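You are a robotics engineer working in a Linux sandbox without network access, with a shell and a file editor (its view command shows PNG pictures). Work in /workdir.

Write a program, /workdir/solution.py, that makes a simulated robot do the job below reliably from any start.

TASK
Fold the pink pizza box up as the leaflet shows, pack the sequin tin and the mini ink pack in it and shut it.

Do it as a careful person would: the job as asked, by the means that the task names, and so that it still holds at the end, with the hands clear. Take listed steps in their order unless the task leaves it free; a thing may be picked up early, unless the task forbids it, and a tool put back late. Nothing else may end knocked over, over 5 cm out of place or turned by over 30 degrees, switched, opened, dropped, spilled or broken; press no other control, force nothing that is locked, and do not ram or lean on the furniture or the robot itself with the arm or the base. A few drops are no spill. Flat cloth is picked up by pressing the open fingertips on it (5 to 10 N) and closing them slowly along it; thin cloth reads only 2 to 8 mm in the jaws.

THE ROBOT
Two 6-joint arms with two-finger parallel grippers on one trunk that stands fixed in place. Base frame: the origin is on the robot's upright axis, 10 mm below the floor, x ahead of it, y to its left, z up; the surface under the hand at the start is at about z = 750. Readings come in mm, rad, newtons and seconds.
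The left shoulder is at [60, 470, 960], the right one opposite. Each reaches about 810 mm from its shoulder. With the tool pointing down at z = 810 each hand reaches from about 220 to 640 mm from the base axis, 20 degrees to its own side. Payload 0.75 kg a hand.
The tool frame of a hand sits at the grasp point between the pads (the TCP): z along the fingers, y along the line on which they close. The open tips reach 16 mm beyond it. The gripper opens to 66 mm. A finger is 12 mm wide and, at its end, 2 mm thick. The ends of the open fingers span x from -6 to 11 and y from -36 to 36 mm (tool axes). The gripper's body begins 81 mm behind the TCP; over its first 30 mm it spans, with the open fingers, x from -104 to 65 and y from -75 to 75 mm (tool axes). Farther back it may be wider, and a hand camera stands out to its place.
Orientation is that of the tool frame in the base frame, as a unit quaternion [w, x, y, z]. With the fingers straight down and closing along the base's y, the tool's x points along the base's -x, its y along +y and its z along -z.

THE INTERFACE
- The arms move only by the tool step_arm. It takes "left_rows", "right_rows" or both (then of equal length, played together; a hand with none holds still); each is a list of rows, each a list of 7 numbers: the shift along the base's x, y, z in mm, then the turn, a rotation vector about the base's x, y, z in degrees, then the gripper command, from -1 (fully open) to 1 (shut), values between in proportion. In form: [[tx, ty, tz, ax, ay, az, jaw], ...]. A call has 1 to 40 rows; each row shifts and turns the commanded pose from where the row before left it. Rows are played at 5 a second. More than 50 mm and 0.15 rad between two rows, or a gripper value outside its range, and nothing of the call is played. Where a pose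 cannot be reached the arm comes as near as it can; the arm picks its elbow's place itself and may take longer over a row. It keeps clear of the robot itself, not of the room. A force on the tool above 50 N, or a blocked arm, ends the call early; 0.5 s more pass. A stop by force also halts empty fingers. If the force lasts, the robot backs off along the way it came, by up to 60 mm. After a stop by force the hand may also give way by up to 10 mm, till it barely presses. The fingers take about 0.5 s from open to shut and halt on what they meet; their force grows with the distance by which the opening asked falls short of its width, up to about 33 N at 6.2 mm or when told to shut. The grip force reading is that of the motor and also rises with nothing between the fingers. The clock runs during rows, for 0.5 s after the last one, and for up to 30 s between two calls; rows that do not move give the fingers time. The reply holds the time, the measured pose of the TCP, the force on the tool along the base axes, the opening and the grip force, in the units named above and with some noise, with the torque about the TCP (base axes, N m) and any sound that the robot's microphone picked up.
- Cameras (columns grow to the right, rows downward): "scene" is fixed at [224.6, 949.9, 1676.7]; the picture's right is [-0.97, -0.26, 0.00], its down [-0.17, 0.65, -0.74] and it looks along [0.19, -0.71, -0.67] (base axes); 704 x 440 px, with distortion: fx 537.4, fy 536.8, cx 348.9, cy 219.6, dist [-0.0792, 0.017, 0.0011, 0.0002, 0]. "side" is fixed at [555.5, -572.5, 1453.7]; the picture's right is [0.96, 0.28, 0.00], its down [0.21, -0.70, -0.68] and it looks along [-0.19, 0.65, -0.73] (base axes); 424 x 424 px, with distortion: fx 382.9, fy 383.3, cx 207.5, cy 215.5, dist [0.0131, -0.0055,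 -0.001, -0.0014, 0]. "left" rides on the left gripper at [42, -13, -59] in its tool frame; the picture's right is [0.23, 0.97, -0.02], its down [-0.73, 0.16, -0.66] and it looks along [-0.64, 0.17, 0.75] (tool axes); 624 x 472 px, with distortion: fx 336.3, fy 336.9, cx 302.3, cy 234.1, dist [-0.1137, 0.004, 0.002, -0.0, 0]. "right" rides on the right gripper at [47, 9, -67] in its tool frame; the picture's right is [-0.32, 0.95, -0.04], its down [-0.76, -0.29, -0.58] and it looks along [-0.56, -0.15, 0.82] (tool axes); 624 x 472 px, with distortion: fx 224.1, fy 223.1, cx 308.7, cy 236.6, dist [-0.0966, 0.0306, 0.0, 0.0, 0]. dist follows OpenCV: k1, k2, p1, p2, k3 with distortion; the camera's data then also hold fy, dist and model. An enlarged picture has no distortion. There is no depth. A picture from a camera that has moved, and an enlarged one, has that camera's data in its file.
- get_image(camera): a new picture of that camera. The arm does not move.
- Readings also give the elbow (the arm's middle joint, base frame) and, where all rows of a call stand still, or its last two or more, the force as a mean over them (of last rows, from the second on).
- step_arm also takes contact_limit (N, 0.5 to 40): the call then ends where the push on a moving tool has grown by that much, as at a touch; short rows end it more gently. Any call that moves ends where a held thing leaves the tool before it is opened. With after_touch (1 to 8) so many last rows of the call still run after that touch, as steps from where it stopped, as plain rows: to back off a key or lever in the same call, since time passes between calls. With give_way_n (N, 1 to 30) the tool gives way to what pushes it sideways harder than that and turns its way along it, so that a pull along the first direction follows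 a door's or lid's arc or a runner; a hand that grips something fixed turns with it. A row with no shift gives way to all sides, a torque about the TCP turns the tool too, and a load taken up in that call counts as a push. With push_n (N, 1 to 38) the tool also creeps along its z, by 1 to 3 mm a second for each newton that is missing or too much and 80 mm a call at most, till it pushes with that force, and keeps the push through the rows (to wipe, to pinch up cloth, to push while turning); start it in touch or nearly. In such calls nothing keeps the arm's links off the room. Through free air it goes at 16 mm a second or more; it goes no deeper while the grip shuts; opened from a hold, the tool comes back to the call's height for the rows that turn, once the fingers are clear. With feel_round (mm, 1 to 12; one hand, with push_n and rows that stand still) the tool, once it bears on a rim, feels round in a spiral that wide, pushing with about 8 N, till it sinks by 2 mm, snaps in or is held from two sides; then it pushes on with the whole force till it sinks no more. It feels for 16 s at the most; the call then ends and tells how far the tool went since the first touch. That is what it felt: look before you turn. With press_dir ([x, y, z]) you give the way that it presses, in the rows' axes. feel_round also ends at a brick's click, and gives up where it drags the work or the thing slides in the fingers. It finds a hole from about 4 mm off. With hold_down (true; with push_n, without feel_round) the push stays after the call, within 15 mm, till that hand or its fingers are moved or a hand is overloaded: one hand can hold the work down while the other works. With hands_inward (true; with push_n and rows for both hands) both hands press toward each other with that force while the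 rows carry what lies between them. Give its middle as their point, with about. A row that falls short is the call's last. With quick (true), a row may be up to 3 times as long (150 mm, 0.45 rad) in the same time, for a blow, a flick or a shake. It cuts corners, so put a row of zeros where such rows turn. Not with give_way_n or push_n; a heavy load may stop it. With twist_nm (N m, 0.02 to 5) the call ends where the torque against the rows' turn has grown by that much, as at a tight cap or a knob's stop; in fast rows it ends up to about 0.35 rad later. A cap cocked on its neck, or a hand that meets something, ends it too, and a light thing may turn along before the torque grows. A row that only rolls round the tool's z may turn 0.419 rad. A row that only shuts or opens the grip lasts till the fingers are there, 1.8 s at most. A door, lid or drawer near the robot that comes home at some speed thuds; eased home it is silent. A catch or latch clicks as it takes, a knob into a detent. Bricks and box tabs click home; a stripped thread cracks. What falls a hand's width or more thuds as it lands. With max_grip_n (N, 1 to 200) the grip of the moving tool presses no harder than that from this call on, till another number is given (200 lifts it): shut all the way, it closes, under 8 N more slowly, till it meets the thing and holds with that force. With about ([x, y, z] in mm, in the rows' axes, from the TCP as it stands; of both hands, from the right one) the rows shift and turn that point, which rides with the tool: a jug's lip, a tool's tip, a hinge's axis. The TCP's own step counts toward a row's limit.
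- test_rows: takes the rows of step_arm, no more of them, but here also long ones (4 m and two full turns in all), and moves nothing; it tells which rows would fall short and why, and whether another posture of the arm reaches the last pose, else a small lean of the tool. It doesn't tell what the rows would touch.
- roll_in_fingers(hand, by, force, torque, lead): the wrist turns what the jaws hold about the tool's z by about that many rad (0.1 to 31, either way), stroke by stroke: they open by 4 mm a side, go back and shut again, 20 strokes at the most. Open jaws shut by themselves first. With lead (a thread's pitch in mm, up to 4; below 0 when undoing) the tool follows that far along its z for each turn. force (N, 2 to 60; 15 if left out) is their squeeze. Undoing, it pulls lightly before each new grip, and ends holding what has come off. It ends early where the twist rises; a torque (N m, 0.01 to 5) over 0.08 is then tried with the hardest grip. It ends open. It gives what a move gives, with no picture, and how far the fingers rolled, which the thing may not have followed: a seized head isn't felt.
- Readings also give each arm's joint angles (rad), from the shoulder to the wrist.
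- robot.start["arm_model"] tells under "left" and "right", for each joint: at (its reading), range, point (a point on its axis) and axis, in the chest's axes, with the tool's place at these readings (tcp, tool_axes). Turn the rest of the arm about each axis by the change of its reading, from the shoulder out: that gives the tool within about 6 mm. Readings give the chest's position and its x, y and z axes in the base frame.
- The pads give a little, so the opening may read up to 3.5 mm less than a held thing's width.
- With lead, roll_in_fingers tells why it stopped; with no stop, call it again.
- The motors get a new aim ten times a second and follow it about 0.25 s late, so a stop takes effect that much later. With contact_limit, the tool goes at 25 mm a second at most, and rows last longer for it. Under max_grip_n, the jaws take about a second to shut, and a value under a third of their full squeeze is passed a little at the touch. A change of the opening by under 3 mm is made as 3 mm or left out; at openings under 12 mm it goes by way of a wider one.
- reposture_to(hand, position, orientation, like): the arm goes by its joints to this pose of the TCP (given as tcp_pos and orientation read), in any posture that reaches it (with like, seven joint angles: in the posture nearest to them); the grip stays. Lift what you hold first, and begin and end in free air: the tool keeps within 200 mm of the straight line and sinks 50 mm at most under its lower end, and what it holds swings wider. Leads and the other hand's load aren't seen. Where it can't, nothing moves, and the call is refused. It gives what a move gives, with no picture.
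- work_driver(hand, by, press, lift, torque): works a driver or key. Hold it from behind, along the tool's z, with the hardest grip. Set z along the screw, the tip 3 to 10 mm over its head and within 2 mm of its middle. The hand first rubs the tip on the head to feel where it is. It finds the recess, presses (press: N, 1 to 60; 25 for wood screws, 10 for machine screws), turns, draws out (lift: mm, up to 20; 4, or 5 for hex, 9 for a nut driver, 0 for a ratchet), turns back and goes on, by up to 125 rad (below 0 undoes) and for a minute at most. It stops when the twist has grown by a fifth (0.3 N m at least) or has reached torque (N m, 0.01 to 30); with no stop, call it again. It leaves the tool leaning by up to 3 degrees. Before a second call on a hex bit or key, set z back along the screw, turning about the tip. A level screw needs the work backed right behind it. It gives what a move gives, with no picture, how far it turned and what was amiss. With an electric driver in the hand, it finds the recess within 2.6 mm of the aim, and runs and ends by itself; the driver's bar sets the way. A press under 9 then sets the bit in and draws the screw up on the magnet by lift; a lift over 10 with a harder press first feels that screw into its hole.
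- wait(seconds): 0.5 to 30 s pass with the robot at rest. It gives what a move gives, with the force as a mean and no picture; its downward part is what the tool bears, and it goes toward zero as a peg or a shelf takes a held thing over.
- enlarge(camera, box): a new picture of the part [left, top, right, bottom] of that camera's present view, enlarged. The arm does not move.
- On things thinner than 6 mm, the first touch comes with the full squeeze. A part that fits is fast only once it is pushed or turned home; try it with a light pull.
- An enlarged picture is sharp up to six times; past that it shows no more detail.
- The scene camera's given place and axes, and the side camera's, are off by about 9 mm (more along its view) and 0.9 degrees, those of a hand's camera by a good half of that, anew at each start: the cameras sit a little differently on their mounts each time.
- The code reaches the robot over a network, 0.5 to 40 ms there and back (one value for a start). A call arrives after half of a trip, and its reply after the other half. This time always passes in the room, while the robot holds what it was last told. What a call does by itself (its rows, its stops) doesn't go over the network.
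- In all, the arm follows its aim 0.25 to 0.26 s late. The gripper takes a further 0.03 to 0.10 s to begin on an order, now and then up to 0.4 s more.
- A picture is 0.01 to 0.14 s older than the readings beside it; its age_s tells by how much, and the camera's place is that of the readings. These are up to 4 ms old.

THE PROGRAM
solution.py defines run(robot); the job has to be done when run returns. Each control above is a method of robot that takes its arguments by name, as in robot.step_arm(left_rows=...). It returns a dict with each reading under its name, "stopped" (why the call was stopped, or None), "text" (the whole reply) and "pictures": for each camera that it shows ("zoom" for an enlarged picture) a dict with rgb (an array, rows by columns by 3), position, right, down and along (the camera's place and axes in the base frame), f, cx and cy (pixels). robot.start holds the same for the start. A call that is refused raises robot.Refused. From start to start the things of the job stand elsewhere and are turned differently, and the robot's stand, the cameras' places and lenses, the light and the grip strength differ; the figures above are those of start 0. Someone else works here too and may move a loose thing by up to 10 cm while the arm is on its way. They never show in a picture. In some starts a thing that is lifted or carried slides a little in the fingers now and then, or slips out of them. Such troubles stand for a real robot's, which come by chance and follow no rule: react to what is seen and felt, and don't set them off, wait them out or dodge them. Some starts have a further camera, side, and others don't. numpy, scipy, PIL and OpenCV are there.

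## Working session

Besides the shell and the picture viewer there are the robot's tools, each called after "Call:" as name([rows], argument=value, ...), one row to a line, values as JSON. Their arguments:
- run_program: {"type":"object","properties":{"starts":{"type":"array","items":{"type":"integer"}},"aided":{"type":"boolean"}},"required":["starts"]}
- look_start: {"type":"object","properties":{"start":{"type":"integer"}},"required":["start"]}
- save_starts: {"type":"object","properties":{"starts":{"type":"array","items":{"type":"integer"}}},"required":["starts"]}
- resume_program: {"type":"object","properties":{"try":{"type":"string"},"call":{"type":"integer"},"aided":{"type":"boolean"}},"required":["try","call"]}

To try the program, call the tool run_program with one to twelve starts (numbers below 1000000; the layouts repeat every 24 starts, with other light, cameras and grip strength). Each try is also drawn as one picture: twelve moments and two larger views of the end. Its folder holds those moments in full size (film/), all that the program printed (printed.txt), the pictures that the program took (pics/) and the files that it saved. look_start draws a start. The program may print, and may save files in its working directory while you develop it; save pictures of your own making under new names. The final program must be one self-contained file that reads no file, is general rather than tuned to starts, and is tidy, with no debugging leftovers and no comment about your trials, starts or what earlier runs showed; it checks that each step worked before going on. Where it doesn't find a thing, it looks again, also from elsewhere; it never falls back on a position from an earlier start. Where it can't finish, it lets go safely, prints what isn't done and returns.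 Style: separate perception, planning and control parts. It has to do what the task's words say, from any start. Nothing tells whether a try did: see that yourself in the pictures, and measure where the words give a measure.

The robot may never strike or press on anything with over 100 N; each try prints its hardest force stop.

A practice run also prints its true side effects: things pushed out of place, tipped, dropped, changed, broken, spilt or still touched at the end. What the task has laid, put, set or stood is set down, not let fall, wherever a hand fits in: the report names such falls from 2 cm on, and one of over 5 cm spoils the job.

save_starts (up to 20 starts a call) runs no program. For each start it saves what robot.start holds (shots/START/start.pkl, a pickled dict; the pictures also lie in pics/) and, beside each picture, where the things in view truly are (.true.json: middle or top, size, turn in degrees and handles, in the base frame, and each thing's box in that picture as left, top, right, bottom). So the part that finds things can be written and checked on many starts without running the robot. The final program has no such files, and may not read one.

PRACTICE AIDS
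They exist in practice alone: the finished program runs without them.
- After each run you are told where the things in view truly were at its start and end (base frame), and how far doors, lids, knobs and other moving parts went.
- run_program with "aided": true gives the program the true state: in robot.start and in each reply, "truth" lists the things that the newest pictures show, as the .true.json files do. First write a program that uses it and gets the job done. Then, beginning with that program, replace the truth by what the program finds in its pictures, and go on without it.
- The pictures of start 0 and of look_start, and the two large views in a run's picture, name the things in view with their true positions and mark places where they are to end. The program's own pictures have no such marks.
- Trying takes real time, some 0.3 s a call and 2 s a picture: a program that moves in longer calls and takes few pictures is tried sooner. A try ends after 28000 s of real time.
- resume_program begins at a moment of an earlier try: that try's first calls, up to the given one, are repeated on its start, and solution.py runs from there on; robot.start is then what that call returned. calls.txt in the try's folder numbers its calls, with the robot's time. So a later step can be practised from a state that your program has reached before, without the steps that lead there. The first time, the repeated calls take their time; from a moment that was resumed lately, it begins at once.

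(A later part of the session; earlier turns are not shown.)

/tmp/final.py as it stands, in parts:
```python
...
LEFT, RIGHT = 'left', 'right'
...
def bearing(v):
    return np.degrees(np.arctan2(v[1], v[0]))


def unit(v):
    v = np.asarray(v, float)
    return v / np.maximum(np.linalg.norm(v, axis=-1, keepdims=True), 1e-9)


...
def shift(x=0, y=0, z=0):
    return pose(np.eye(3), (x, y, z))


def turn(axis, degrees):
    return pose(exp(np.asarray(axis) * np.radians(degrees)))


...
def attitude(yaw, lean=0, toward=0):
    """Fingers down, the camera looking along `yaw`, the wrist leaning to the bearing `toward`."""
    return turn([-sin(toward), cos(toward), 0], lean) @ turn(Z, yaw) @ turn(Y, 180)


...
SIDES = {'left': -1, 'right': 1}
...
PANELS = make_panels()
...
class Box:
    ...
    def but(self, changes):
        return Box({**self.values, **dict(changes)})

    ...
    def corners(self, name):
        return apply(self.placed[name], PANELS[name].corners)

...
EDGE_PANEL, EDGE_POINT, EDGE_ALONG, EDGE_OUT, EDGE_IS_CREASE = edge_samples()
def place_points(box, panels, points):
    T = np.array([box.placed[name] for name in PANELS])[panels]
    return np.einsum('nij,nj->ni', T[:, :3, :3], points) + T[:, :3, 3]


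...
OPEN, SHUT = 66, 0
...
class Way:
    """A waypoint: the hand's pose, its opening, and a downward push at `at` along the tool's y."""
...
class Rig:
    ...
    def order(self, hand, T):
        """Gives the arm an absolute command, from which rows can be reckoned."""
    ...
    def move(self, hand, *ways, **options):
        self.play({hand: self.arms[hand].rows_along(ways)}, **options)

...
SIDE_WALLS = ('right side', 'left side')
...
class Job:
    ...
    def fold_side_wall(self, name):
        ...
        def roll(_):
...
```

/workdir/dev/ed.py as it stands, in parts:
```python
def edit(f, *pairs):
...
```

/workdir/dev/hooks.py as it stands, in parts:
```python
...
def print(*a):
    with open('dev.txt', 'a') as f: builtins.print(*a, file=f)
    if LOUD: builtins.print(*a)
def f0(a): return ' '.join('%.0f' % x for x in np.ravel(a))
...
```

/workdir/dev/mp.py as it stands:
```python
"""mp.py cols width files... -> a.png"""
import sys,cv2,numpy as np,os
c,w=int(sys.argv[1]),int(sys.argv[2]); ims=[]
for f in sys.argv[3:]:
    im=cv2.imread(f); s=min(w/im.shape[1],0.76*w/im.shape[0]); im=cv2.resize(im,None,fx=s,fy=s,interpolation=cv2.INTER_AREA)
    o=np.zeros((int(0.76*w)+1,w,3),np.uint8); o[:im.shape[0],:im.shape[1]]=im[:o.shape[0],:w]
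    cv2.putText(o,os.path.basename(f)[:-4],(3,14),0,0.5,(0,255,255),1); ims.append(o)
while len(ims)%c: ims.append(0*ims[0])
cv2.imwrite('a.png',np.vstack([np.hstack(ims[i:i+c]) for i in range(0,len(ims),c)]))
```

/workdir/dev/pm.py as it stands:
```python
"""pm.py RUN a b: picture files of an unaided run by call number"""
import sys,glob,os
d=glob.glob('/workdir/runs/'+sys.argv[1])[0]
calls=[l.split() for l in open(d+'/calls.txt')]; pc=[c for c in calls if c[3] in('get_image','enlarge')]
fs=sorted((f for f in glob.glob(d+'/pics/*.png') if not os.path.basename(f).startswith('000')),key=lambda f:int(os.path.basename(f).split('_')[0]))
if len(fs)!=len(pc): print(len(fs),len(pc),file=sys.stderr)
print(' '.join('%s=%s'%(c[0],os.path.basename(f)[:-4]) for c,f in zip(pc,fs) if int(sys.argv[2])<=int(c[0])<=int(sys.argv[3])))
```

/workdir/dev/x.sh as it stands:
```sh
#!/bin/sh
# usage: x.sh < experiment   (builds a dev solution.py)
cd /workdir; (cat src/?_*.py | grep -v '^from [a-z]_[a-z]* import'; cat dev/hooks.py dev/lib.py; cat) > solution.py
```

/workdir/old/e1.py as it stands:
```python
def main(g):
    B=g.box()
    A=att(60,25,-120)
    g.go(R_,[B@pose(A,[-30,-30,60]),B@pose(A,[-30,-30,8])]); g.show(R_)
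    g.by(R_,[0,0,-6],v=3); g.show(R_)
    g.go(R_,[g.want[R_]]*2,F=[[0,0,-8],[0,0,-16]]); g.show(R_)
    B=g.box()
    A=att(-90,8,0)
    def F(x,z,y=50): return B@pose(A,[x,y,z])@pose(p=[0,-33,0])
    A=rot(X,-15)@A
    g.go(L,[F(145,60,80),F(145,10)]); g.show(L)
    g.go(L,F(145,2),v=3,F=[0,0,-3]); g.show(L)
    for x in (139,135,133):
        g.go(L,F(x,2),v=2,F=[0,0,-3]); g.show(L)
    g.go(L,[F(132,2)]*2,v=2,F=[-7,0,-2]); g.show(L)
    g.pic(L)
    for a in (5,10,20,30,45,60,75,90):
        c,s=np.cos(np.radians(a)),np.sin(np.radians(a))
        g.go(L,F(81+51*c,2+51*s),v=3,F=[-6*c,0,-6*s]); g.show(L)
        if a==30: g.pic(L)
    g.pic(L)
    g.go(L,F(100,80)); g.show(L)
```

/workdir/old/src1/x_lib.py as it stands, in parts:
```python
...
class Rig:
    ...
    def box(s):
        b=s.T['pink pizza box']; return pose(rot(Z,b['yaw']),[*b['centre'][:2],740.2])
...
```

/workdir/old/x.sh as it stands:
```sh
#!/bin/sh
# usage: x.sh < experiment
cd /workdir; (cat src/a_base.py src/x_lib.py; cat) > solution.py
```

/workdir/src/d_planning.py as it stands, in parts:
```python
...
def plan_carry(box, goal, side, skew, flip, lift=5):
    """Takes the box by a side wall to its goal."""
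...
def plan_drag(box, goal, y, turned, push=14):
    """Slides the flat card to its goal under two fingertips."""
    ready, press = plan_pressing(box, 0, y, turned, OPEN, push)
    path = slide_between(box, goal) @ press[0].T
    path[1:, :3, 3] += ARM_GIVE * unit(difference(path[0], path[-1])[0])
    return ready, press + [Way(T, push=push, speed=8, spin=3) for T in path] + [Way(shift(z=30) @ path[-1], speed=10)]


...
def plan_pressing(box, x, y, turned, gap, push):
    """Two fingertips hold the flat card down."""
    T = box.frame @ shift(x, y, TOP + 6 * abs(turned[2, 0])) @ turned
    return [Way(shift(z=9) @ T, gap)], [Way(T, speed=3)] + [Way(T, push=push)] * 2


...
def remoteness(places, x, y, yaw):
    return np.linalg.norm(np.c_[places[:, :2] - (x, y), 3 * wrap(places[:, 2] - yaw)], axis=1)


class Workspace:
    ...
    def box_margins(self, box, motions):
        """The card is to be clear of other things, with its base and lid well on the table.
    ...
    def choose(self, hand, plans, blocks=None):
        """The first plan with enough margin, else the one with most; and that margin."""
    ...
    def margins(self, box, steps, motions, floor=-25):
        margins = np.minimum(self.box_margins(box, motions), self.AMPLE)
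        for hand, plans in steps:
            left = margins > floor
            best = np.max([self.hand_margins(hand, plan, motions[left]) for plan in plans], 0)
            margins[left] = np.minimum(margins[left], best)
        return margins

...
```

```bash
cd /workdir/dev; P=../runs/090_start265/pics; python3 mp.py 5 330 $P/000_scene.png $P/088_zoom.png $P/095_zoom.png $P/107_zoom.png $P/112_zoom.png $P/119_zoom.png $P/131_zoom.png $P/142_zoom.png $P/153_zoom.png $P/164_zoom.png $P/176_zoom.png $P/195_zoom.png $P/217_zoom.png $P/239_zoom.png $P/260_zoom.png $P/281_zoom.png $P/299_zoom.png $P/320_zoom.png $P/341_zoom.png $P/362_zoom.png; grep -n "class Table" -A95 ../src/b_perception.py
```

```text
333:class Table:
334-    """The table's front edge, the foot of what stands at its back, and the board on it."""
335-
336-    CELL = 4
337-
338-    def __init__(self, survey):
339-        self.z = survey.blank['z'] - CARD / 2
340-        self.grid = grid = table_grid(self.z, self.CELL)
341-        colour, slope = self.mosaic(survey)
342-        self.board = self.find_board(colour)
343-        on_blank = np.isfinite(first_hits(survey.blank, 1e6 * Z, grid.reshape(-1, 3))).any(0).reshape(slope.shape)
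344-        lines = ((slope > 0.22) & (self.board.beside(grid) > 30) & (grid[..., 0] > PLATFORM_FRONT)
345-                 & (cv2.dilate(on_blank.astype(np.uint8), np.ones((7, 7))) == 0))
346-        self.front = self.find_front(grid[lines & (grid[..., 0] < 430)])
347-        _, parts, stats, _ = cv2.connectedComponentsWithStats((lines & (self.inward(grid) > 280)).astype(np.uint8))
348-        standing = (parts > 0) & (stats[parts, cv2.CC_STAT_AREA] > 25)
349-        foot = np.where(standing, grid[..., 0], grid[-1, 0, 0]).min(0)
350-        paper = ((np.abs(grid[..., 0] - foot - 35) < 23) & (colour[..., 2] > 0)).sum(0) > 2
351-        self.leaflet, self.tubs = ((np.where(kind, foot, 1e3) + np.abs(grid[0, :, 1] - grid[0, :, 1:2])).min(1)
352-                                   for kind in (True, binary_opening(~paper, np.ones(15))))
353-
354-    def mosaic(self, survey):
355-        """Seen from above, the colour against the table's and its slope, as medians over the views."""
356-        colours, slopes = [], []
357-        for edges in survey.found:
358-            view, T = edges.view, survey.calibration.camera(edges.view)
359-            uv = view.project(T, self.grid)
360-            pixel = ((self.grid - T[:3, 3]) ** 2).sum(-1) / (T[2, 3] - self.z) / view.focal[0]
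361-            wood = np.median(sample(view.logs, [edges.pixels + 6 * edges.normal]), 1)
362-            colours.append(np.where((view.shows(uv) & (pixel < 7))[..., None], sample(view.logs, uv) - wood, np.nan))
363-            slopes.append(2 * np.concatenate(np.gradient(colours[-1], axis=(0, 1)), -1))
364-        colour, slope = (np.ma.median(np.ma.masked_invalid(layers), 0).filled(0) for layers in (colours, slopes))
365-        return colour, np.linalg.norm(slope, axis=-1)
366-
367-    def find_board(self, colour):
368-        """The rectangle of about the board's size that is darkest and greenest within, with bare table round it."""
369-        def block(x):
370-            return Block(shift(*x[:2], self.z + BOARD_HEIGHT) @ turn(Z, x[2]), BOARD_SIZE + x[3:])
371-
372-        def spot(yaw):
373-            beside = Block(shift(), BOARD_SIZE).beside(stamp(160, self.CELL, yaw))
374-            within, ring = beside < 0, (beside > 0) & (beside < 20)
375-            score = correlate(like, within / within.sum() - ring / ring.sum())
376-            return score.max(), *self.grid.reshape(-1, 3)[score.argmax(), :2], yaw, 0, 0
377-
378-        def cost(x):
379-            beside = block(x).beside(self.grid) / 8
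380-            return (like * beside * np.exp(-beside ** 2)).sum() + ((x[3:] / 7) ** 2).sum()
381-
382-        like = np.clip(-colour[..., 0] / 0.4, 0, 1) + np.clip((colour[..., 1] - colour[..., 0]) / 0.14, 0, 1)
383-        score, *start = max(map(spot, range(0, 180, 5)))
384-        return block(descend(cost, start).x) if score > 0.5 else Block(shift(), (0, 0))
385-
386-    @staticmethod
387-    def find_front(points):
388-        """The line x = a + b y through most of the points."""
389-        best = (50, 0, 0)
390-        for b in np.arange(-0.6, 0.6, 0.01):
391-            votes = np.convolve(np.histogram(points[:, 0] - b * points[:, 1], 150, (0, 450))[0], np.ones(3), 'same')
392-            best = max(best, (votes.max(), 3 * votes.argmax() + 1.5, b))
393-        return best[1:]
394-
395-    def inward(self, points):
396-        """How far points are from the front edge."""
397-        a, b = self.front
398-        return (points[..., 0] - a - b * points[..., 1]) / np.hypot(1, b)
399-
400-    def distance(self, points):
401-        """How far points are from the board, from the leaflet, which leans back, and from the tubs."""
402-        leaflet, tubs = (np.interp(points[..., 1], self.grid[0, :, 1], foot) - points[..., 0]
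403-                         for foot in (self.leaflet, self.tubs))
404-        height = points[..., 2] - self.z
405-        return np.minimum.reduce([leaflet + LEAFLET_SLOPE * height, self.board.distance(points),
406-                                  np.maximum(tubs - 0.15 * height, height - TUB_HEIGHT)])
407-
408-
409-class Item:
410-    """A thing to be packed, known by the print on its top."""
411-
412-    def __init__(self, name, size, rounding, patches):
413-        self.name, self.shape = name, Block(shift(), size, rounding)
414-        self.patches = [(Block(shift(x, y), (width, length), radius), np.log(np.add(rgb, 8)))
415-                        for x, y, width, length, radius, rgb in patches]
416-        cells = stamp(size[0] / 2, 1.5, 0)
417-        self.points = cells[self.shape.beside(cells) < 0]
418-        x, y, _ = self.points.T / size[0]
419-        self.shades = np.linalg.qr(np.transpose([x ** i * y ** j for i in range(4) for j in range(4 - i)]))[0]
420-        self.pattern = self.unshaded(self.painted(self.points))
421-        self.pattern /= np.linalg.norm(self.pattern)
422-
423-    def unshaded(self, colours):
424-        """The colours of the top without the smooth changes of brightness that shadows make."""
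425-        return colours - (colours.mean(1) @ self.shades @ self.shades.T)[:, None]
426-
427-    def painted(self, points):
428-        """The print at these points, with zero mean and unit norm."""
```

View /workdir/dev/a.png

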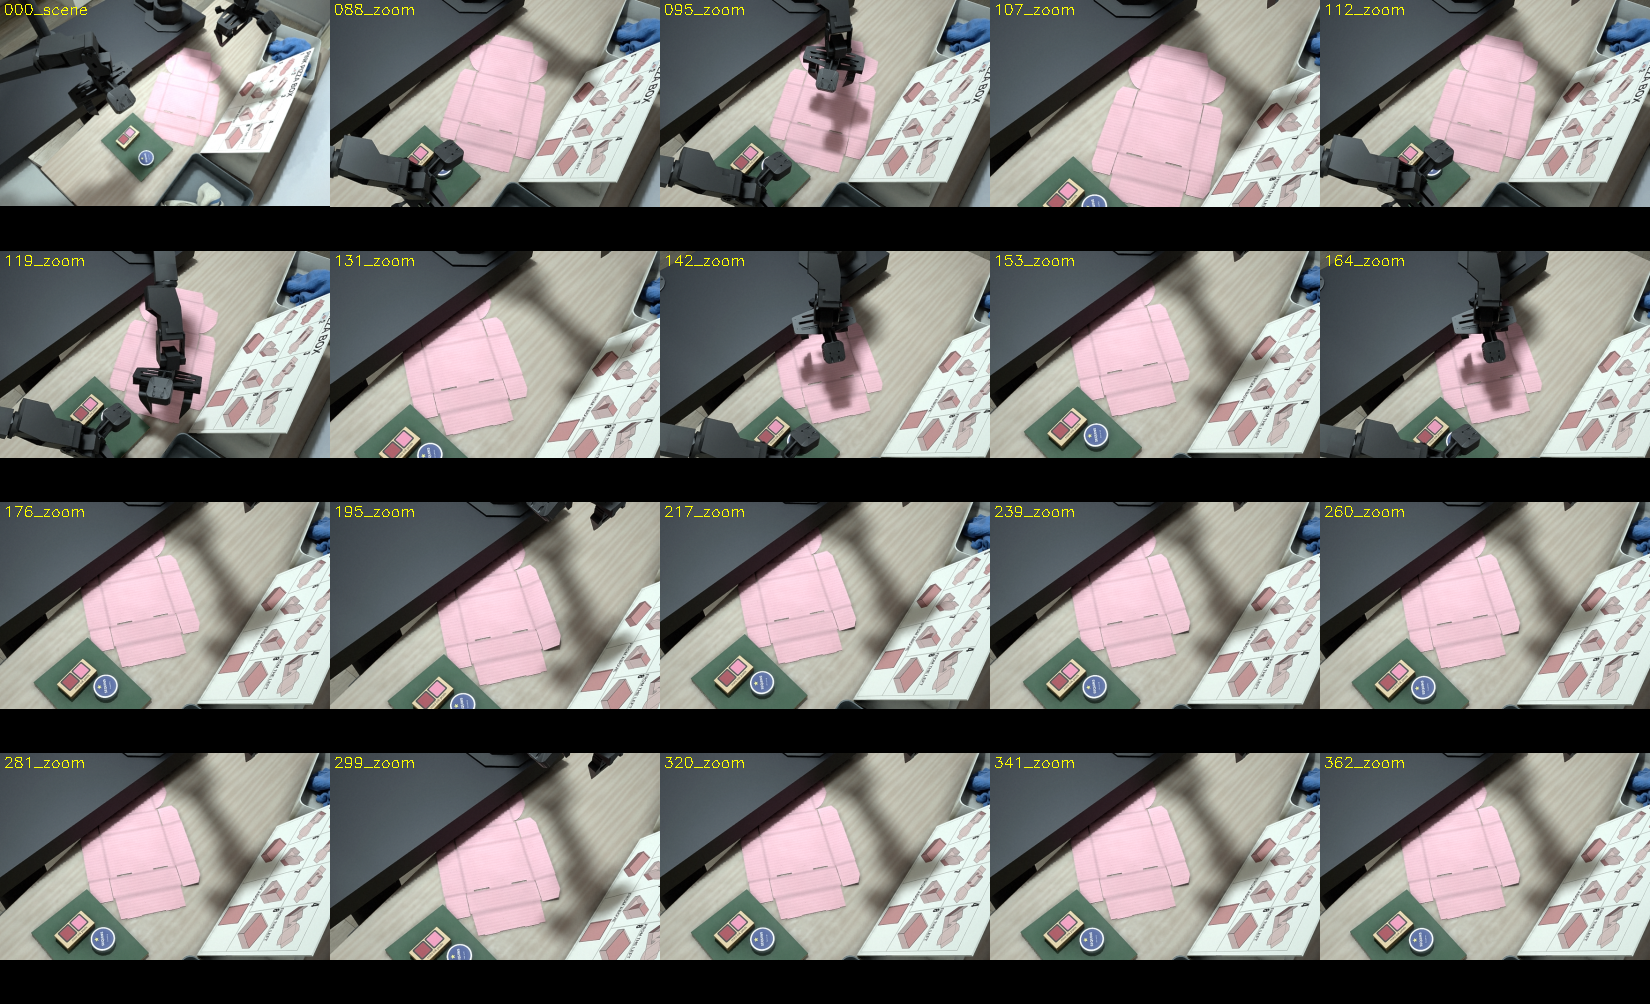

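```bash
cd /workdir/dev; cat > looks_of.py <<'E'
"""looks_of.py RUN: picture files of each look (three enlarges in a row): call, left, scene"""
import sys,glob,os
d=glob.glob('/workdir/runs/'+sys.argv[1])[0]
calls=[l.split() for l in open(d+'/calls.txt')]; pc=[c for c in calls if c[3] in('get_image','enlarge')]
fs=sorted((f for f in glob.glob(d+'/pics/*.png') if not os.path.basename(f).startswith('000')),key=lambda f:int(os.path.basename(f).split('_')[0]))
n=[int(c[0]) for c in pc]
L=[(n[i],fs[i],fs[i+2]) for i in range(len(n)-2) if n[i+2]==n[i]+2 and all(c[3]=='enlarge' for c in pc[i:i+3])]
if len(sys.argv)>2:
    a,b,s,k=map(int,sys.argv[2:6]); print(' '.join(l[k] for l in [l for l in L if a<=l[0]<=b][::s]))
else: print(len(L),' '.join('%d=%s'%(l[0],os.path.basename(l[2]).split('_')[0]) for l in L))
E
python3 looks_of.py 090_start265; python3 mp.py 7 240 $(python3 looks_of.py 090_start265 330 1700 2 2)
```

```text
85 127=153 147=176 164=195 184=217 204=239 224=260 244=281 260=299 280=320 300=341 320=362 340=383 356=400 376=421 396=442 416=463 436=484 450=498 470=519 490=540 510=560 530=581 546=598 566=618 586=639 607=661 627=681 641=695 661=716 681=737 701=757 721=778 737=794 757=815 777=835 797=856 817=876 834=894 854=914 874=934 894=955 914=975 928=990 948=1010 968=1030 988=1051 1008=1071 1024=1088 1044=1108 1064=1128 1084=1149 1104=1169 1120=1185 1140=1206 1160=1226 1180=1246 1200=1266 1214=1281 1234=1301 1246=1313 1258=1325 1270=1338 1283=1351 1303=1371 1315=1383 1327=1396 1339=1408 1351=1420 1367=1436 1379=1448 1391=1460 1403=1472 1415=1485 1429=1499 1441=1511 1453=1523 1465=1535 1482=1553 1494=1565 1506=1577 1520=1591 1532=1603 1544=1615 1558=1630 1570=1642
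```

View /workdir/dev/a.png

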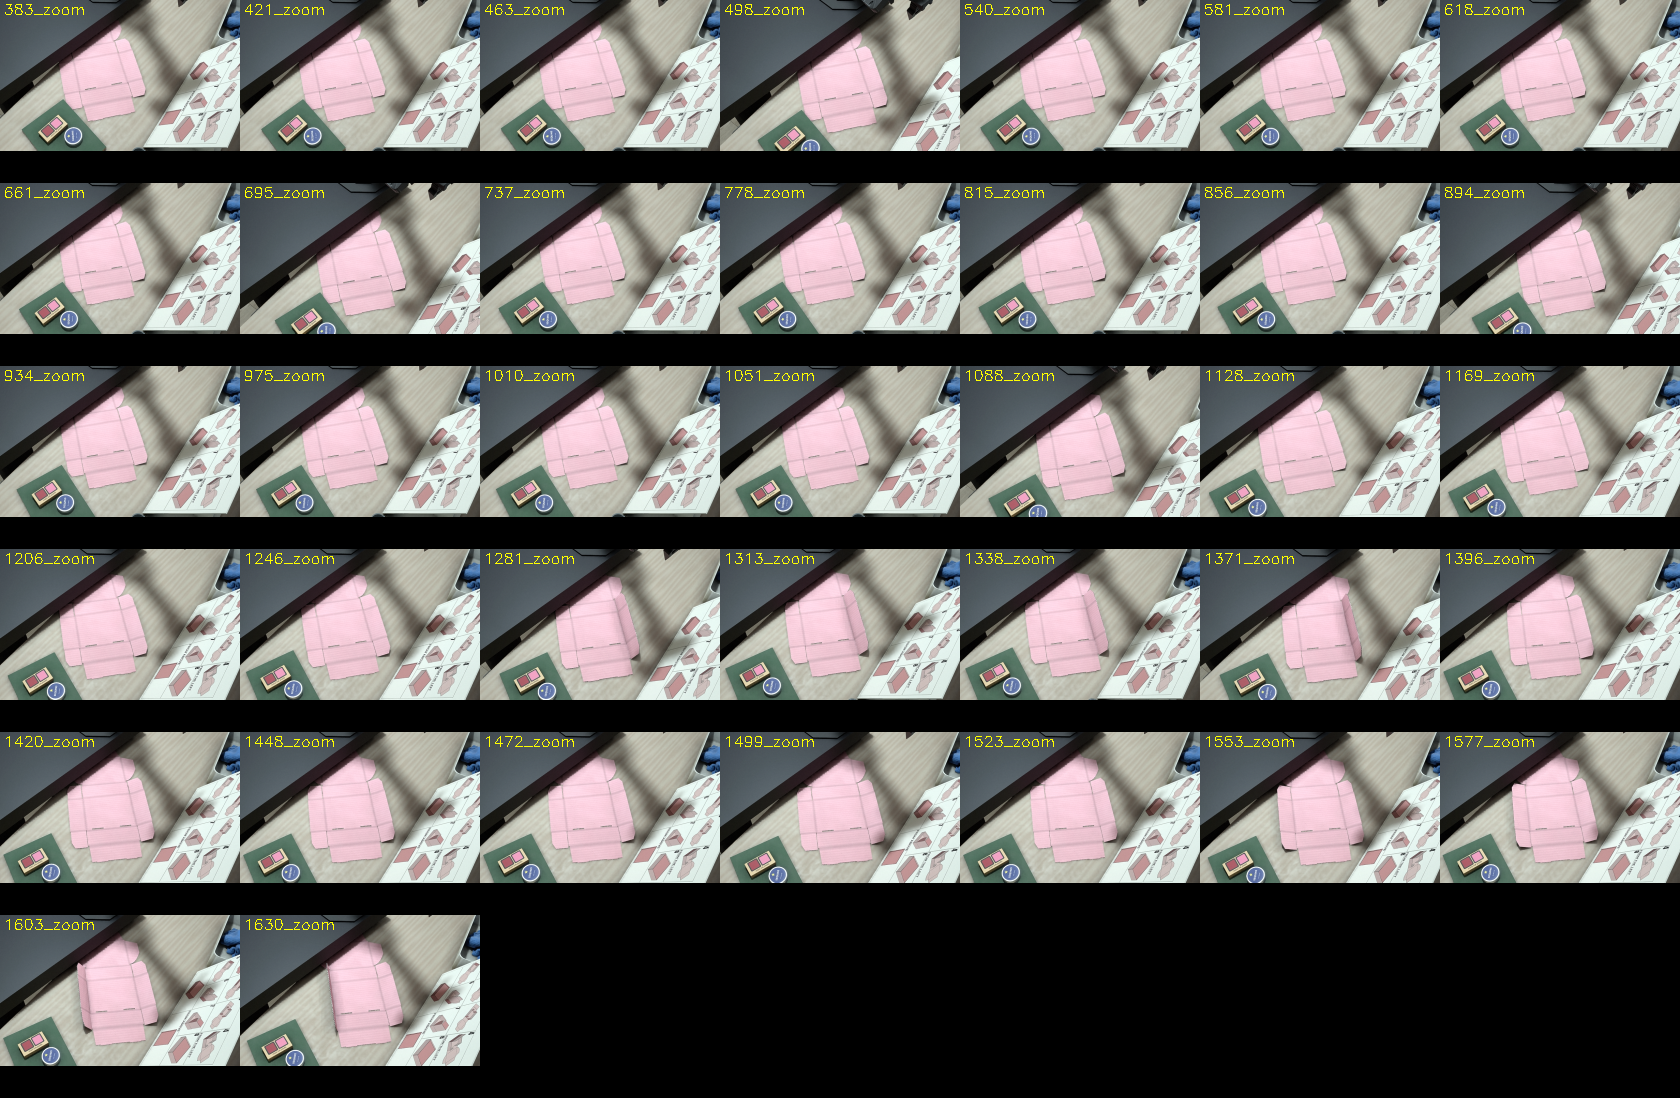

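```bash
cd /workdir
cd dev; cat lib.py; cat adopt.py; cat mkstate.py; cat fake.py | head -70; python3 pm.py 090_start265 1284 1330; sed -n 1300,1328p ../runs/090_start265/calls.txt | tr '\n' ';'
```

```text
def truth_mapped(job):
    t = true_box(job.box['z']); T = job.fix @ t.frame
    return t.but({'x': T[0, 3], 'y': T[1, 3], 'yaw': bearing(T[:3, 0])})
_look, _find, _room = Job.look, Job.find_items, Workspace.plan_room
def dev_look(job):
    before, expected, n0, t0 = job.box, dict(job.expected), len(TAP.log), time.process_time()
    try: _look(job)
    except Trouble as e: print('LOOKFAIL', e)
    if 'pink pizza box' not in TAP.T: return
    t = truth_mapped(job); d = {k: wrap(job.box[k] - t[k]) for k in ('x', 'y', 'yaw', *HINGES)}
    TAP.notes.append(('look', n0, len(TAP.log), before.values, expected, set(job.loose), t.values, job.eyes.calibration.errors, job.eyes.pink_levels))
    if t['wall top'] > 75: d['wall top'] = d['inner wall'] = 0
    if t['lid'] > 85: d.update(dict.fromkeys(hanging_on(['lid'])[1:], 0))
    bad = max(abs(d['x']), abs(d['y'])) > 5 or max(abs(d[n]) for n in HINGES) > 12
    print(TAP.n, ' look q%.2f %.0fs' % (job.fit, time.process_time() - t0), truth_line(), '| err', ' '.join('%s%+.0f' % (ab(k) if k in HINGES else k, v) for k, v in d.items() if abs(v) > (4 if k in HINGES else 2)), 'BAD' * bool(bad))
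    if bad and FIX: job.box = t
def dev_find(job, items, near):
    _find(job, items, near)
    if not hasattr(job, 'fix') and 'pink pizza box' in TAP.T: job.fix = shift(*(job.box.frame[:3, 3] - TAP.T['pink pizza box']['centre']))
    for it in items:
        b, t = job.space.things[it], TAP.T.get(it.name)
        if t: print(TAP.n, ' item', ab(it.name), np.round(it.last, 2).tolist(), 'err', f1(b.top - job.fix[:3, 3] - [*t['centre'][:2], t['foot_top_z'][1]]), 'w%.1f' % (b.size[1] - t['size'][1]), 'in box', f0(apply(inv(job.box.frame), b.top)))
def dev_room(space, box, steps, enough):
    m = _room(space, box, steps, enough)
    if m: print('  move to', f0([m[0][k] for k in ('x', 'y', 'yaw')]))
    else:
        ms = [space.box_margins(box, np.eye(4)[None])[0]] + [space.choose(*st)[1] for st in steps]
        if min(ms) < 5: print('  margins', f0(ms))
    return m
Job.look, Job.find_items, Workspace.plan_room = dev_look, dev_find, dev_room
def snap(job, cam='scene', r=90, at=(0, 0, 30)):
    job.eyes.close_up(cam, apply(job.box.frame, [at]), r)
STAGES = ['survey', 'fold_side_walls', 'fold_ears', 'raise_front_wall', 'roll_inner_wall', 'fold_back_wall', 'fold_lid', 'pack TIN', 'pack INK_PACK', 'shut']
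def after(job, i): pass
def main(robot):
    job, first = load() if RESUME else (Job(robot), 0)
    for i in range(first, min(len(STAGES), STOP + 1)):
        name, *args = STAGES[i].split()
        try: getattr(job, name)(*[globals()[a] for a in args])
        except Trouble as e:
            print('FAILED', name, e); builtins.print('FAILED', name, e); return
        after(job, i); save((job, i + 1), STAGES[i] + ' done')
    builtins.print('DONE')
def adopt(robot, run, call, true_start):
    """a Job for resuming an unaided run (mkstate.py first)"""
    TAP.n0 = call; start = pickle.load(open('/workdir/shots/%s/start.pkl' % run.split('start')[1], 'rb'))
    errors, levels, blank, d = pickle.load(open(f'/workdir/runs/{run}/survey.pkl', 'rb'))
    robot.start = start; job = Job(robot); rig = job.rig; rig.reply = robot.wait(seconds=0.5)
    job.eyes.calibration, job.eyes.pink_levels = Calibration(errors), levels; rig.adopt(job.eyes.calibration)
    table = Table.__new__(Table); table.__dict__.update(d); table.board = Block(*d['board']); job.space = Workspace(rig.arms, table)
    job.fix = shift(blank['x'] - true_start[0], blank['y'] - true_start[1], blank['z'] - true_start[2])
    for hand in SHOULDER: rig.anchor(hand)
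    for cam in job.eyes.wide: robot.get_image(camera=cam)
    job.box = truth_mapped(type('j', (), {'box': Box(blank), 'fix': job.fix})); job.fit = 1; print('adopted', truth_line())
    for it in ITEMS:
        t = TAP.T[it.name]; job.space.things[it] = it.block([*apply(job.fix, [*t['centre'][:2], t['foot_top_z'][1]]), t['yaw'], 100])
    job.loose = {*SIDE_WALLS, *EARS, *FRONT}
    return job
"""mkstate.py RUN: plain-data survey result of an unaided run -> RUN/survey.pkl"""
from rp import *
R=Replay(sys.argv[1]); sv=Survey()
for i in R.nums[:18+len(R.wide)-2]: sv.add(R.view(i))
print(sv.settle(), sv.count(LEFT), sv.count(RIGHT)); t=Table(sv); d=dict(t.__dict__); d['board']=(t.board.frame,t.board.size)
pickle.dump((sv.calibration.errors,sv.pink_levels(),sv.blank.values,d),open(R.d+'/survey.pkl','wb'))
print([round(sv.blank[k],1) for k in('x','y','z','yaw')])
"""kinematic dry run of the dev build from saved survey states: fake.py RUNGLOB"""
import sys,glob,os,runpy
os.chdir('/tmp'); src=open('/workdir/solution.py').read()
for d in sorted(sum([glob.glob('/workdir/runs/'+a) for a in sys.argv[1:]],[])):
    G={'__name__':'sol'}; exec(src,G); globals().update({k:v for k,v in G.items() if k not in('print','__name__')}); out=[]
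    fs=sorted(glob.glob(d+'/state*.pkl'),key=lambda f:int(f.split('state')[1][:-4]))
    if not fs: continue
    class F:
        T={}; n=0; log=[]
        def step_arm(s,**k):
            r=dict(job.rig.reply,stopped=None,heard='click, click')
            for h,a in job.rig.arms.items():
                r[h+'_joint angles']=list(np.insert(a.aim*([-1,1,1,-1,1,-1] if h=='left' else 1),2,0))
            return r
        wait=step_arm
    G['TAP']=F(); (job,_),_=G['_U'](open(fs[0],'rb')).load(); G['print']=lambda *a:out.append(' '.join(map(str,a)).strip().replace('move to ','>')); G['show']=lambda *a:0
    def look(j):
        j.box=j.box.but(j.expected); j.expected={}; c=j.box.all_corners(); j.go_look(LEFT,(c.min(0)+c.max(0))/2,attitude(*BOX_SEARCH[0][:3]),BOX_SEARCH[0][3])
    def find(j,items,near):
        for *t,h,_ in ITEM_SEARCH[:2]: j.go_look(RIGHT,near,attitude(*t),h)
    Job.look=look; Job.find_items=find; Job.look_closely=lambda *a:0; Job.sight=lambda *a:np.eye(4); job.loose=set(); job.stances={}; job.space.slippery=False; Job.flap_is_inside=lambda j:True; Job.wall_is_latched=lambda j:setattr(j,'box',j.box.but(dict.fromkeys(LATCHED,90))) or True; job.fit=1; Rig.squeeze=lambda *a:9; Rig.width=lambda *a:6; Job.holds=lambda *a:True; job.space.packed=[]; Job.recover=lambda j:0
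    for a in job.rig.arms.values(): a.push=0; a.behind=np.zeros(6)
    Eyes.tracker=lambda *a:type('x',(),{'has_moved':lambda *a:False})()
    if os.environ.get('JOG'):
        rs=np.random.RandomState(int(os.environ['JOG'])+int(d.split('start')[1]))
        it=G['INK_PACK']; t=job.space.things[it]; job.space.things[it]=Block(t.frame@turn(Z,rs.uniform(0,180)),t.size)
    for st in STAGES[1:]:
        name,*args=st.split(); out.append('|'+name.split('_')[-2:][0][:4])
        try: getattr(job,name)(*[G[a] for a in args])
        except Trouble as e: out.append('FAILED %s'%e); break
        if name=='pack': out.append('m%.0f r%.0f'%job.space.last)
    print(d.split('start')[1],*out)
import resource; print(resource.getrusage(0).ru_maxrss/1e3,'MB')
1284=1350_zoom 1285=1351_zoom 1288=1354_left 1289=1355_zoom 1303=1369_zoom 1304=1370_zoom 1305=1371_zoom 1308=1374_left 1309=1375_zoom 1315=1381_zoom 1316=1382_zoom 1317=1383_zoom 1320=1386_left 1321=1387_zoom 1327=1394_zoom 1328=1395_zoom 1329=1396_zoom
1300 2032.5 s step_arm;1301 2034.8 s step_arm;1302 2035.8 s step_arm;1303 2035.8 s enlarge;1304 2035.8 s enlarge;1305 2035.8 s enlarge;1306 2040.6 s step_arm;1307 2041.5 s step_arm;1308 2041.5 s get_image;1309 2041.5 s enlarge;1310 2043.5 s step_arm;1311 2050.6 s step_arm;1312 2051.5 s step_arm;1313 2054.1 s step_arm;1314 2055.0 s step_arm;1315 2055.0 s enlarge;1316 2055.0 s enlarge;1317 2055.0 s enlarge;1318 2060.2 s step_arm;1319 2061.1 s step_arm;1320 2061.1 s get_image;1321 2061.1 s enlarge;1322 2063.1 s step_arm;1323 2067.7 s step_arm;1324 2068.6 s step_arm;1325 2071.3 s step_arm;1326 2072.2 s step_arm;1327 2072.2 s enlarge;1328 2072.3 s enlarge;
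```

```bash
cd /workdir/dev; P=../runs/090_start265/pics; python3 mp.py 4 400 $P/1369_zoom.png $P/1371_zoom.png $P/1374_left.png $P/1375_zoom.png $P/1381_zoom.png $P/1386_left.png $P/1387_zoom.png $P/1394_zoom.png
```

```text
(no output)
```

View /workdir/dev/a.png

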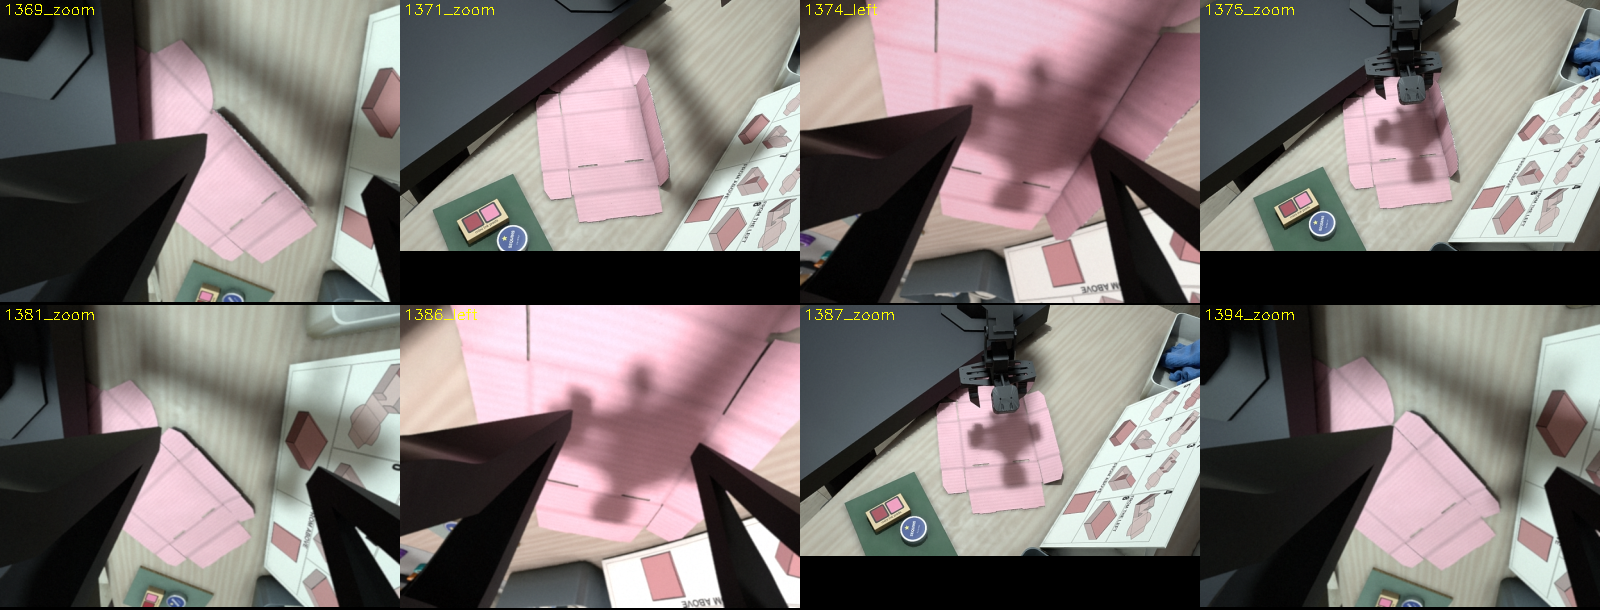

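```bash
cd /workdir; grep -n "class Panel" -A135 src/a_geometry.py | cut -d- -f2- | head -150
```

```text
198:class Panel:
    """A convex piece of the flat blank. `creases` numbers the edges that are not cut."""

    def __init__(self, parent, pivot, outward, corners, creases):
        self.parent = parent
        self.hinge = shift(*pivot) @ turn(Z, outward)
        self.unhinge = inv(self.hinge)
        self.corners = np.array([(x, y, 0.) for x, y in corners])
        self.edges = np.roll(self.corners, -1, 0) - self.corners
        self.normals = unit(np.cross(self.edges, Z))
        self.normals *= np.sign(self.normals[0] @ (self.corners[0] - self.corners.mean(0)))
        self.cut = [i for i in range(len(corners)) if i not in creases]


def make_panels():
    def strip(parent, y0, half0, y1, half1, creases):
        return Panel(parent, (0, y0), 90 * np.sign(y0),
                     [(-half0, y0), (half0, y0), (half1, y1), (-half1, y1)], creases)

    panels = {'base': strip(None, -64.6, 81, 64.6, 81, (0, 1, 2, 3)),
              'front wall': strip('base', -64.6, 82.3, -116.6, 82.3, (0, 2)),
              'wall top': strip('front wall', -116.6, 78.7, -121.4, 78.7, (0, 2)),
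              'inner wall': strip('wall top', -121.4, 78.7, -171.3, 75.9, (0,)),
              'back wall': strip('base', 64.6, 81.3, 116.7, 81.3, (0, 2)),
              'lid': strip('back wall', 116.7, 77.2, 238.6, 77.2, (0, 1, 2, 3)),
              'lid flap': strip('lid', 238.6, 73.7, 282.7, 61.7, (0,))}
    for side, s in SIDES.items():
        def piece(parent, pivot, outward, corners, creases):
            return Panel(parent, (s * pivot[0], pivot[1]), outward,
                         [(s * x, y) for x, y in corners], creases)
        wall = side + ' side'
        panels[wall] = piece('base', (81, 0), 90 - 90 * s,
                             [(81, -62.3), (81, 62.3), (133, 62.3), (133, -62.3)], (0, 1, 3))
        panels[side + ' front ear'] = piece(wall, (81, -62.3), -90, [
            (83.5, -62.3), (131.7, -62.3), (131.7, -101), (122, -121.6), (83.5, -121.6)], (0,))
        panels[side + ' back ear'] = piece(wall, (81, 62.3), 90, [
            (83.5, 62.3), (131.7, 62.3), (131.7, 99.5), (122, 119), (83.5, 119)], (0,))
        panels[side + ' lid wing'] = piece('lid', (77.2, 116.7), 90 - 90 * s, [
            (77.2, 233.8), (77.2, 121.6), (86, 123.2), (95.8, 129.2), (105.3, 139.8), (114.3, 153.8),
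            (122.9, 170.8), (122.9, 216.3)], (0,))
    return panels


PANELS = make_panels()
HINGES = [name for name in PANELS if name != 'base']
CORNER_COUNTS = np.cumsum([len(panel.corners) for panel in PANELS.values()])


def hanging_on(names):
    """These panels and all that move with them."""
    found = []
    for name in HINGES:
        if name in names or PANELS[name].parent in found:
            found.append(name)
    return found


class Box:
    """Where the box is and how far each crease is folded."""

    def __init__(self, values):
        self.values = {**dict.fromkeys(HINGES, 0.), **values}
        v = self.values
        self.frame = shift(v['x'], v['y'], v['z']) @ turn(Z, v['yaw'])
        self.placed = {'base': self.frame}
        for name in HINGES:
            self.placed[name] = self.hinge(name) @ turn(Y, -v[name]) @ PANELS[name].unhinge

    def __getitem__(self, name):
        return self.values[name]

    def but(self, changes):
        return Box({**self.values, **dict(changes)})

    def hinge(self, name):
        """The frame of a crease: x along the unfolded flap, z to the side that it folds to."""
        return self.placed[PANELS[name].parent] @ PANELS[name].hinge

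    def corners(self, name):
        return apply(self.placed[name], PANELS[name].corners)

    def all_corners(self):
        return np.concatenate([self.corners(name) for name in PANELS])

    @property
    def top(self):
        return self.all_corners()[:, 2].max()
```

```bash
cd /workdir; for d in runs/0[6-9]*; do f=$(ls $d/state*.pkl 2>/dev/null | sed 's/.*state//;s/.pkl//' | sort -n | head -1); if [ -n "$f" ] && [ "$f" -lt 110 ]; then s=${d##*start}; echo "$((s%24)) ${d#runs/}"; fi; done | sort -n | awk '{a[$1]=$2} END{for(i=0;i<24;i++) printf "%d:%s ", i, a[i]}'; echo; cat dev/rp.py; ls shots | tr '\n' ' '; nproc
```

```text
0:084_start240 1:076_start145 2:069_start98 3:069_start3 4:070_start100 5:070_start101 6:084_start246 7:076_start127 8:084_start248 9:069_start33 10:069_start10 11:076_start107 12:076_start108 13:076_start157 14:070_start110 15:070_start111 16:070_start112 17:064_start17 18:076_start138 19:076_start115 20:064_start20 21:069_start21 22:064_start22 23:069_start47 
"""Replay(run): views rebuilt from the pics of an unaided run (needs save_starts)"""
from common import *
from e_job import *
import os
class Replay:
    def __init__(s,run):
        s.d=glob.glob(f'/workdir/runs/{run}')[0]; s.n=int(s.d.split('start')[-1]); s.start=start(s.n)
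        s.wide={c:View(c,p,s.start) for c,p in s.start['pictures'].items()}
        s.files={int(os.path.basename(f).split('_')[0]):f for f in glob.glob(s.d+'/pics/*.png')}; s.nums=sorted(s.files)[1:]
        c=s.d+'/cal.pkl'
        if not os.path.exists(c):
            sv=Survey()
            for i in s.nums[:18+len(s.wide)-2]: sv.add(s.view(i))
            sv.settle(); t=Table(sv); pickle.dump((sv.calibration.errors,sv.pink_levels(),sv.blank.values,t.z),open(c,'wb'))
        e,s.levels,b,s.z=pickle.load(open(c,'rb')); s.cal=Calibration(e); s.blank=Box(b)
    def view(s,i,cam=None):
        f=s.files[i]; p=json.load(open(f[:-3]+'json')); p['rgb']=cv2.imread(f)[...,::-1].copy(); name=f.split('_')[-1][:-4]
        if name!='zoom': cam=name
        for c in s.wide:
            if c not in SHOULDER and np.allclose(p['position'],s.start['pictures'][c]['position'],atol=1): cam=c
        v=View(cam,p,s.start)
        if cam in SHOULDER:
            T=read_tcp(s.start,cam)@TCP_TO_TIP@v.seat; v.seat=s.wide[cam].seat; v.joints[cam]=inverse(cam,T@inv(v.seat))
        return v
0 1 10 11 12 13 14 15 16 17 18 19 2 20 21 22 23 240 241 242 243 244 245 246 247 248 25 254 26 27 3 37 4 49 5 50 51 6 61 7 73 74 8 85 9 97 2
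```

```bash
cd /workdir/dev; cat ed.py; cat > /tmp/ed1.py <<'E'
from ed import edit
edit('d_planning',
(("def plans_to_shove(box, goal, push=8):", "def plan_pressing("), '''def plans_to_shove(spot, heading, distance, gap, push=8):
    """Pushes an edge of the card ahead of two fingertips that slide on the table."""
    for lean, yaw in product((0, 15, 30, -15), bearing(heading) + np.array([180, 0])):
        start, end = (shift(*spot + way * heading) @ attitude(yaw, lean, bearing(heading))
                      for way in (-16, distance - 3))
        yield [Way(shift(z=9) @ start, gap)], [Way(start, speed=3), *[Way(start, push=push)] * 2,
                                               Way(end, push=push, speed=6), Way(shift(z=30) @ end, speed=10)]


def shoves(box, centre, spread):
    """Where each short push on a free edge takes the card, and the plans for it.

    The card's friction acts round `centre`, at a mean square distance `spread`; a push that passes beside it turns it.
    """
    for name, edge in FREE_EDGES:
        ends = np.roll(box.corners(name), -edge, 0)[:2]
        spot, gap = np.r_[ends.mean(0)[:2], box['z']], min(OPEN, np.linalg.norm(ends[1] - ends[0]) - 18)
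        heading = unit(box.placed[name][:3, :3] @ PANELS[name].normals[edge] * [-1, -1, 0])
        lever = np.cross(spot - centre, heading)[2]
        lever -= np.clip(lever, -gap / 2, gap / 2)
        for distance in (12, 25, 45) if ends[:, 2].max() < box['z'] + 8 else ():
            share = distance / (spread + lever ** 2)
            T = (shift(*centre + share * spread * heading) @ turn(Z, np.degrees(share * lever))
                 @ shift(*-centre) @ box.frame)
            yield (box.but({'x': T[0, 3], 'y': T[1, 3], 'yaw': bearing(T[:3, 0])}),
                   plans_to_shove(spot, heading, distance, gap))


def plans_to_move(box, goal, slippery):
    walls = [side for side in ('right', 'left') if box[side + ' side'] > 65]
    yield from (plan_carry(box, goal, side, skew, flip) for skew, side, flip in product((0, 20, -20), walls, (1, -1)))
    if len(walls) < 2 and not slippery:
        yield from (plan_drag(box, goal, y, attitude(yaw, lean, yaw))
                    for y, lean, yaw in product((50, 150), (0, 20, -20), (-90, 90, 0, 180)))


'''),
("SETTING_LEANS = 0, 10, 16, 22, 28, 33\n", """SETTING_LEANS = 0, 10, 16, 22, 28, 33
FREE_EDGES = [*product(('inner wall', 'lid flap'), (1, 2, 3)),
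              *((side + part, edge) for side in SIDES
                for part, edge in ((' side', 2), (' front ear', 3), (' back ear', 1), (' lid wing', 6)))]
"""),
("flat = max(box['left side'], box['right side']) < 65\n", "flat = max(box['left side'], box['right side']) < 65 and not self.slippery\n"),
("    def plan_room(self, box, steps, enough):", '''    def helpful_shoves(self, box, places, margins):
        """The shoves that take the box nearer to a good place, the best first."""
        def prospect(b):
            return np.max(margins - 0.06 * remoteness(places, b['x'], b['y'], b['yaw']), initial=-99)

        points = place_points(box, EDGE_PANEL, EDGE_POINT)
        under_board = self.table.board.distance(points) < -2
        weights = 1 / len(points) + 4 * under_board / max(under_board.sum(), 1)
        centre = np.average(points, 0, weights)
        spread = 0.6 * np.average(((points - centre) ** 2).sum(1), 0, weights)
        moves = (move for move in shoves(box, centre, spread) if prospect(move[0]) > prospect(box) + 0.2)
        yield from sorted(moves, key=lambda move: -prospect(move[0]))

    def plan_room(self, box, steps, enough):'''),
(("        shove = self.slippery and max(", "            on_way = self.box_margins("), '''        goals = (box.but(zip(('x', 'y', 'yaw'), place)) for place in places[order[worth[order]][:200]])
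        for goal, plans in chain(((goal, plans_to_move(box, goal, self.slippery)) for goal in goals),
                                 self.helpful_shoves(box, places[worth], margins[worth]) if self.slippery else ()):
'''),
("plan, margin = self.choose(LEFT, plans(box, goal))", "plan, margin = self.choose(LEFT, plans)"))
edit('e_job',
("for enough in (5, 2, -1, -4):", "for enough in (5, 2, -1, -4, -4, -4):"),
("""            self.fold_side_wall(name)

""", """            self.fold_side_wall(name)
        for name in SIDE_WALLS:
            if self.box[name] < 60:
                self.fold_side_wall(name)

"""))
E
PYTHONPATH=.:$PYTHONPATH python3 /tmp/ed1.py
sed -e 's/job.space.slippery=False/job.space.slippery=bool(os.environ.get("SLIP"))/' -e 's/for st in STAGES\[1:\]:/for st in STAGES[1:int(os.environ.get("UPTO",99))]:/' -i fake.py
python3 - <<'E'
s=open('lib.py').read()
s=s.replace("if m: print('  move to', f0([m[0][k] for k in ('x', 'y', 'yaw')]))","if m: print('  move to', f0([m[0][k] for k in ('x', 'y', 'yaw')]), {8: 'shove', 14: 'drag', 0: 'carry'}[max(w.push for w in m[1][1])] + '+B' * bool(space.under_board(box)), 'm%.0f' % space.margins(box, steps, np.eye(4)[None])[0])")
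open('lib.py','w').write(s)
E
./x.sh < e1.py
echo "084_start240 076_start145 069_start98 069_start3 070_start100 070_start101 084_start246 076_start127 084_start248 069_start33 069_start10 076_start107 076_start108 076_start157 070_start110 070_start111 070_start112 064_start17 076_start138 076_start115 064_start20 069_start21 064_start22 069_start47" > layouts.txt
(time UPTO=2 python3 fake.py $(cat layouts.txt)) > /tmp/f0.txt 2>&1 & (time SLIP=1 UPTO=2 python3 fake.py $(cat layouts.txt)) > /tmp/f1.txt 2>&1; wait; cat /tmp/f0.txt /tmp/f1.txt | cut -c1-330
```

```text
def edit(f, *pairs):
    p='/workdir/'+(f if '/' in f else 'src/'+f+'.py'); s=open(p).read()
    for a,b in pairs:
        if isinstance(a,tuple):
            i=s.index(a[0]); j=s.index(a[1],i); s=s[:i]+b+s[j:]
        else:
            assert s.count(a)==1,(s.count(a),a); s=s.replace(a,b)
    open(p,'w').write(s)
Still running in the background as job /tmp/bash_jobs.1000/c785eb357b66 (pid 20218).
```

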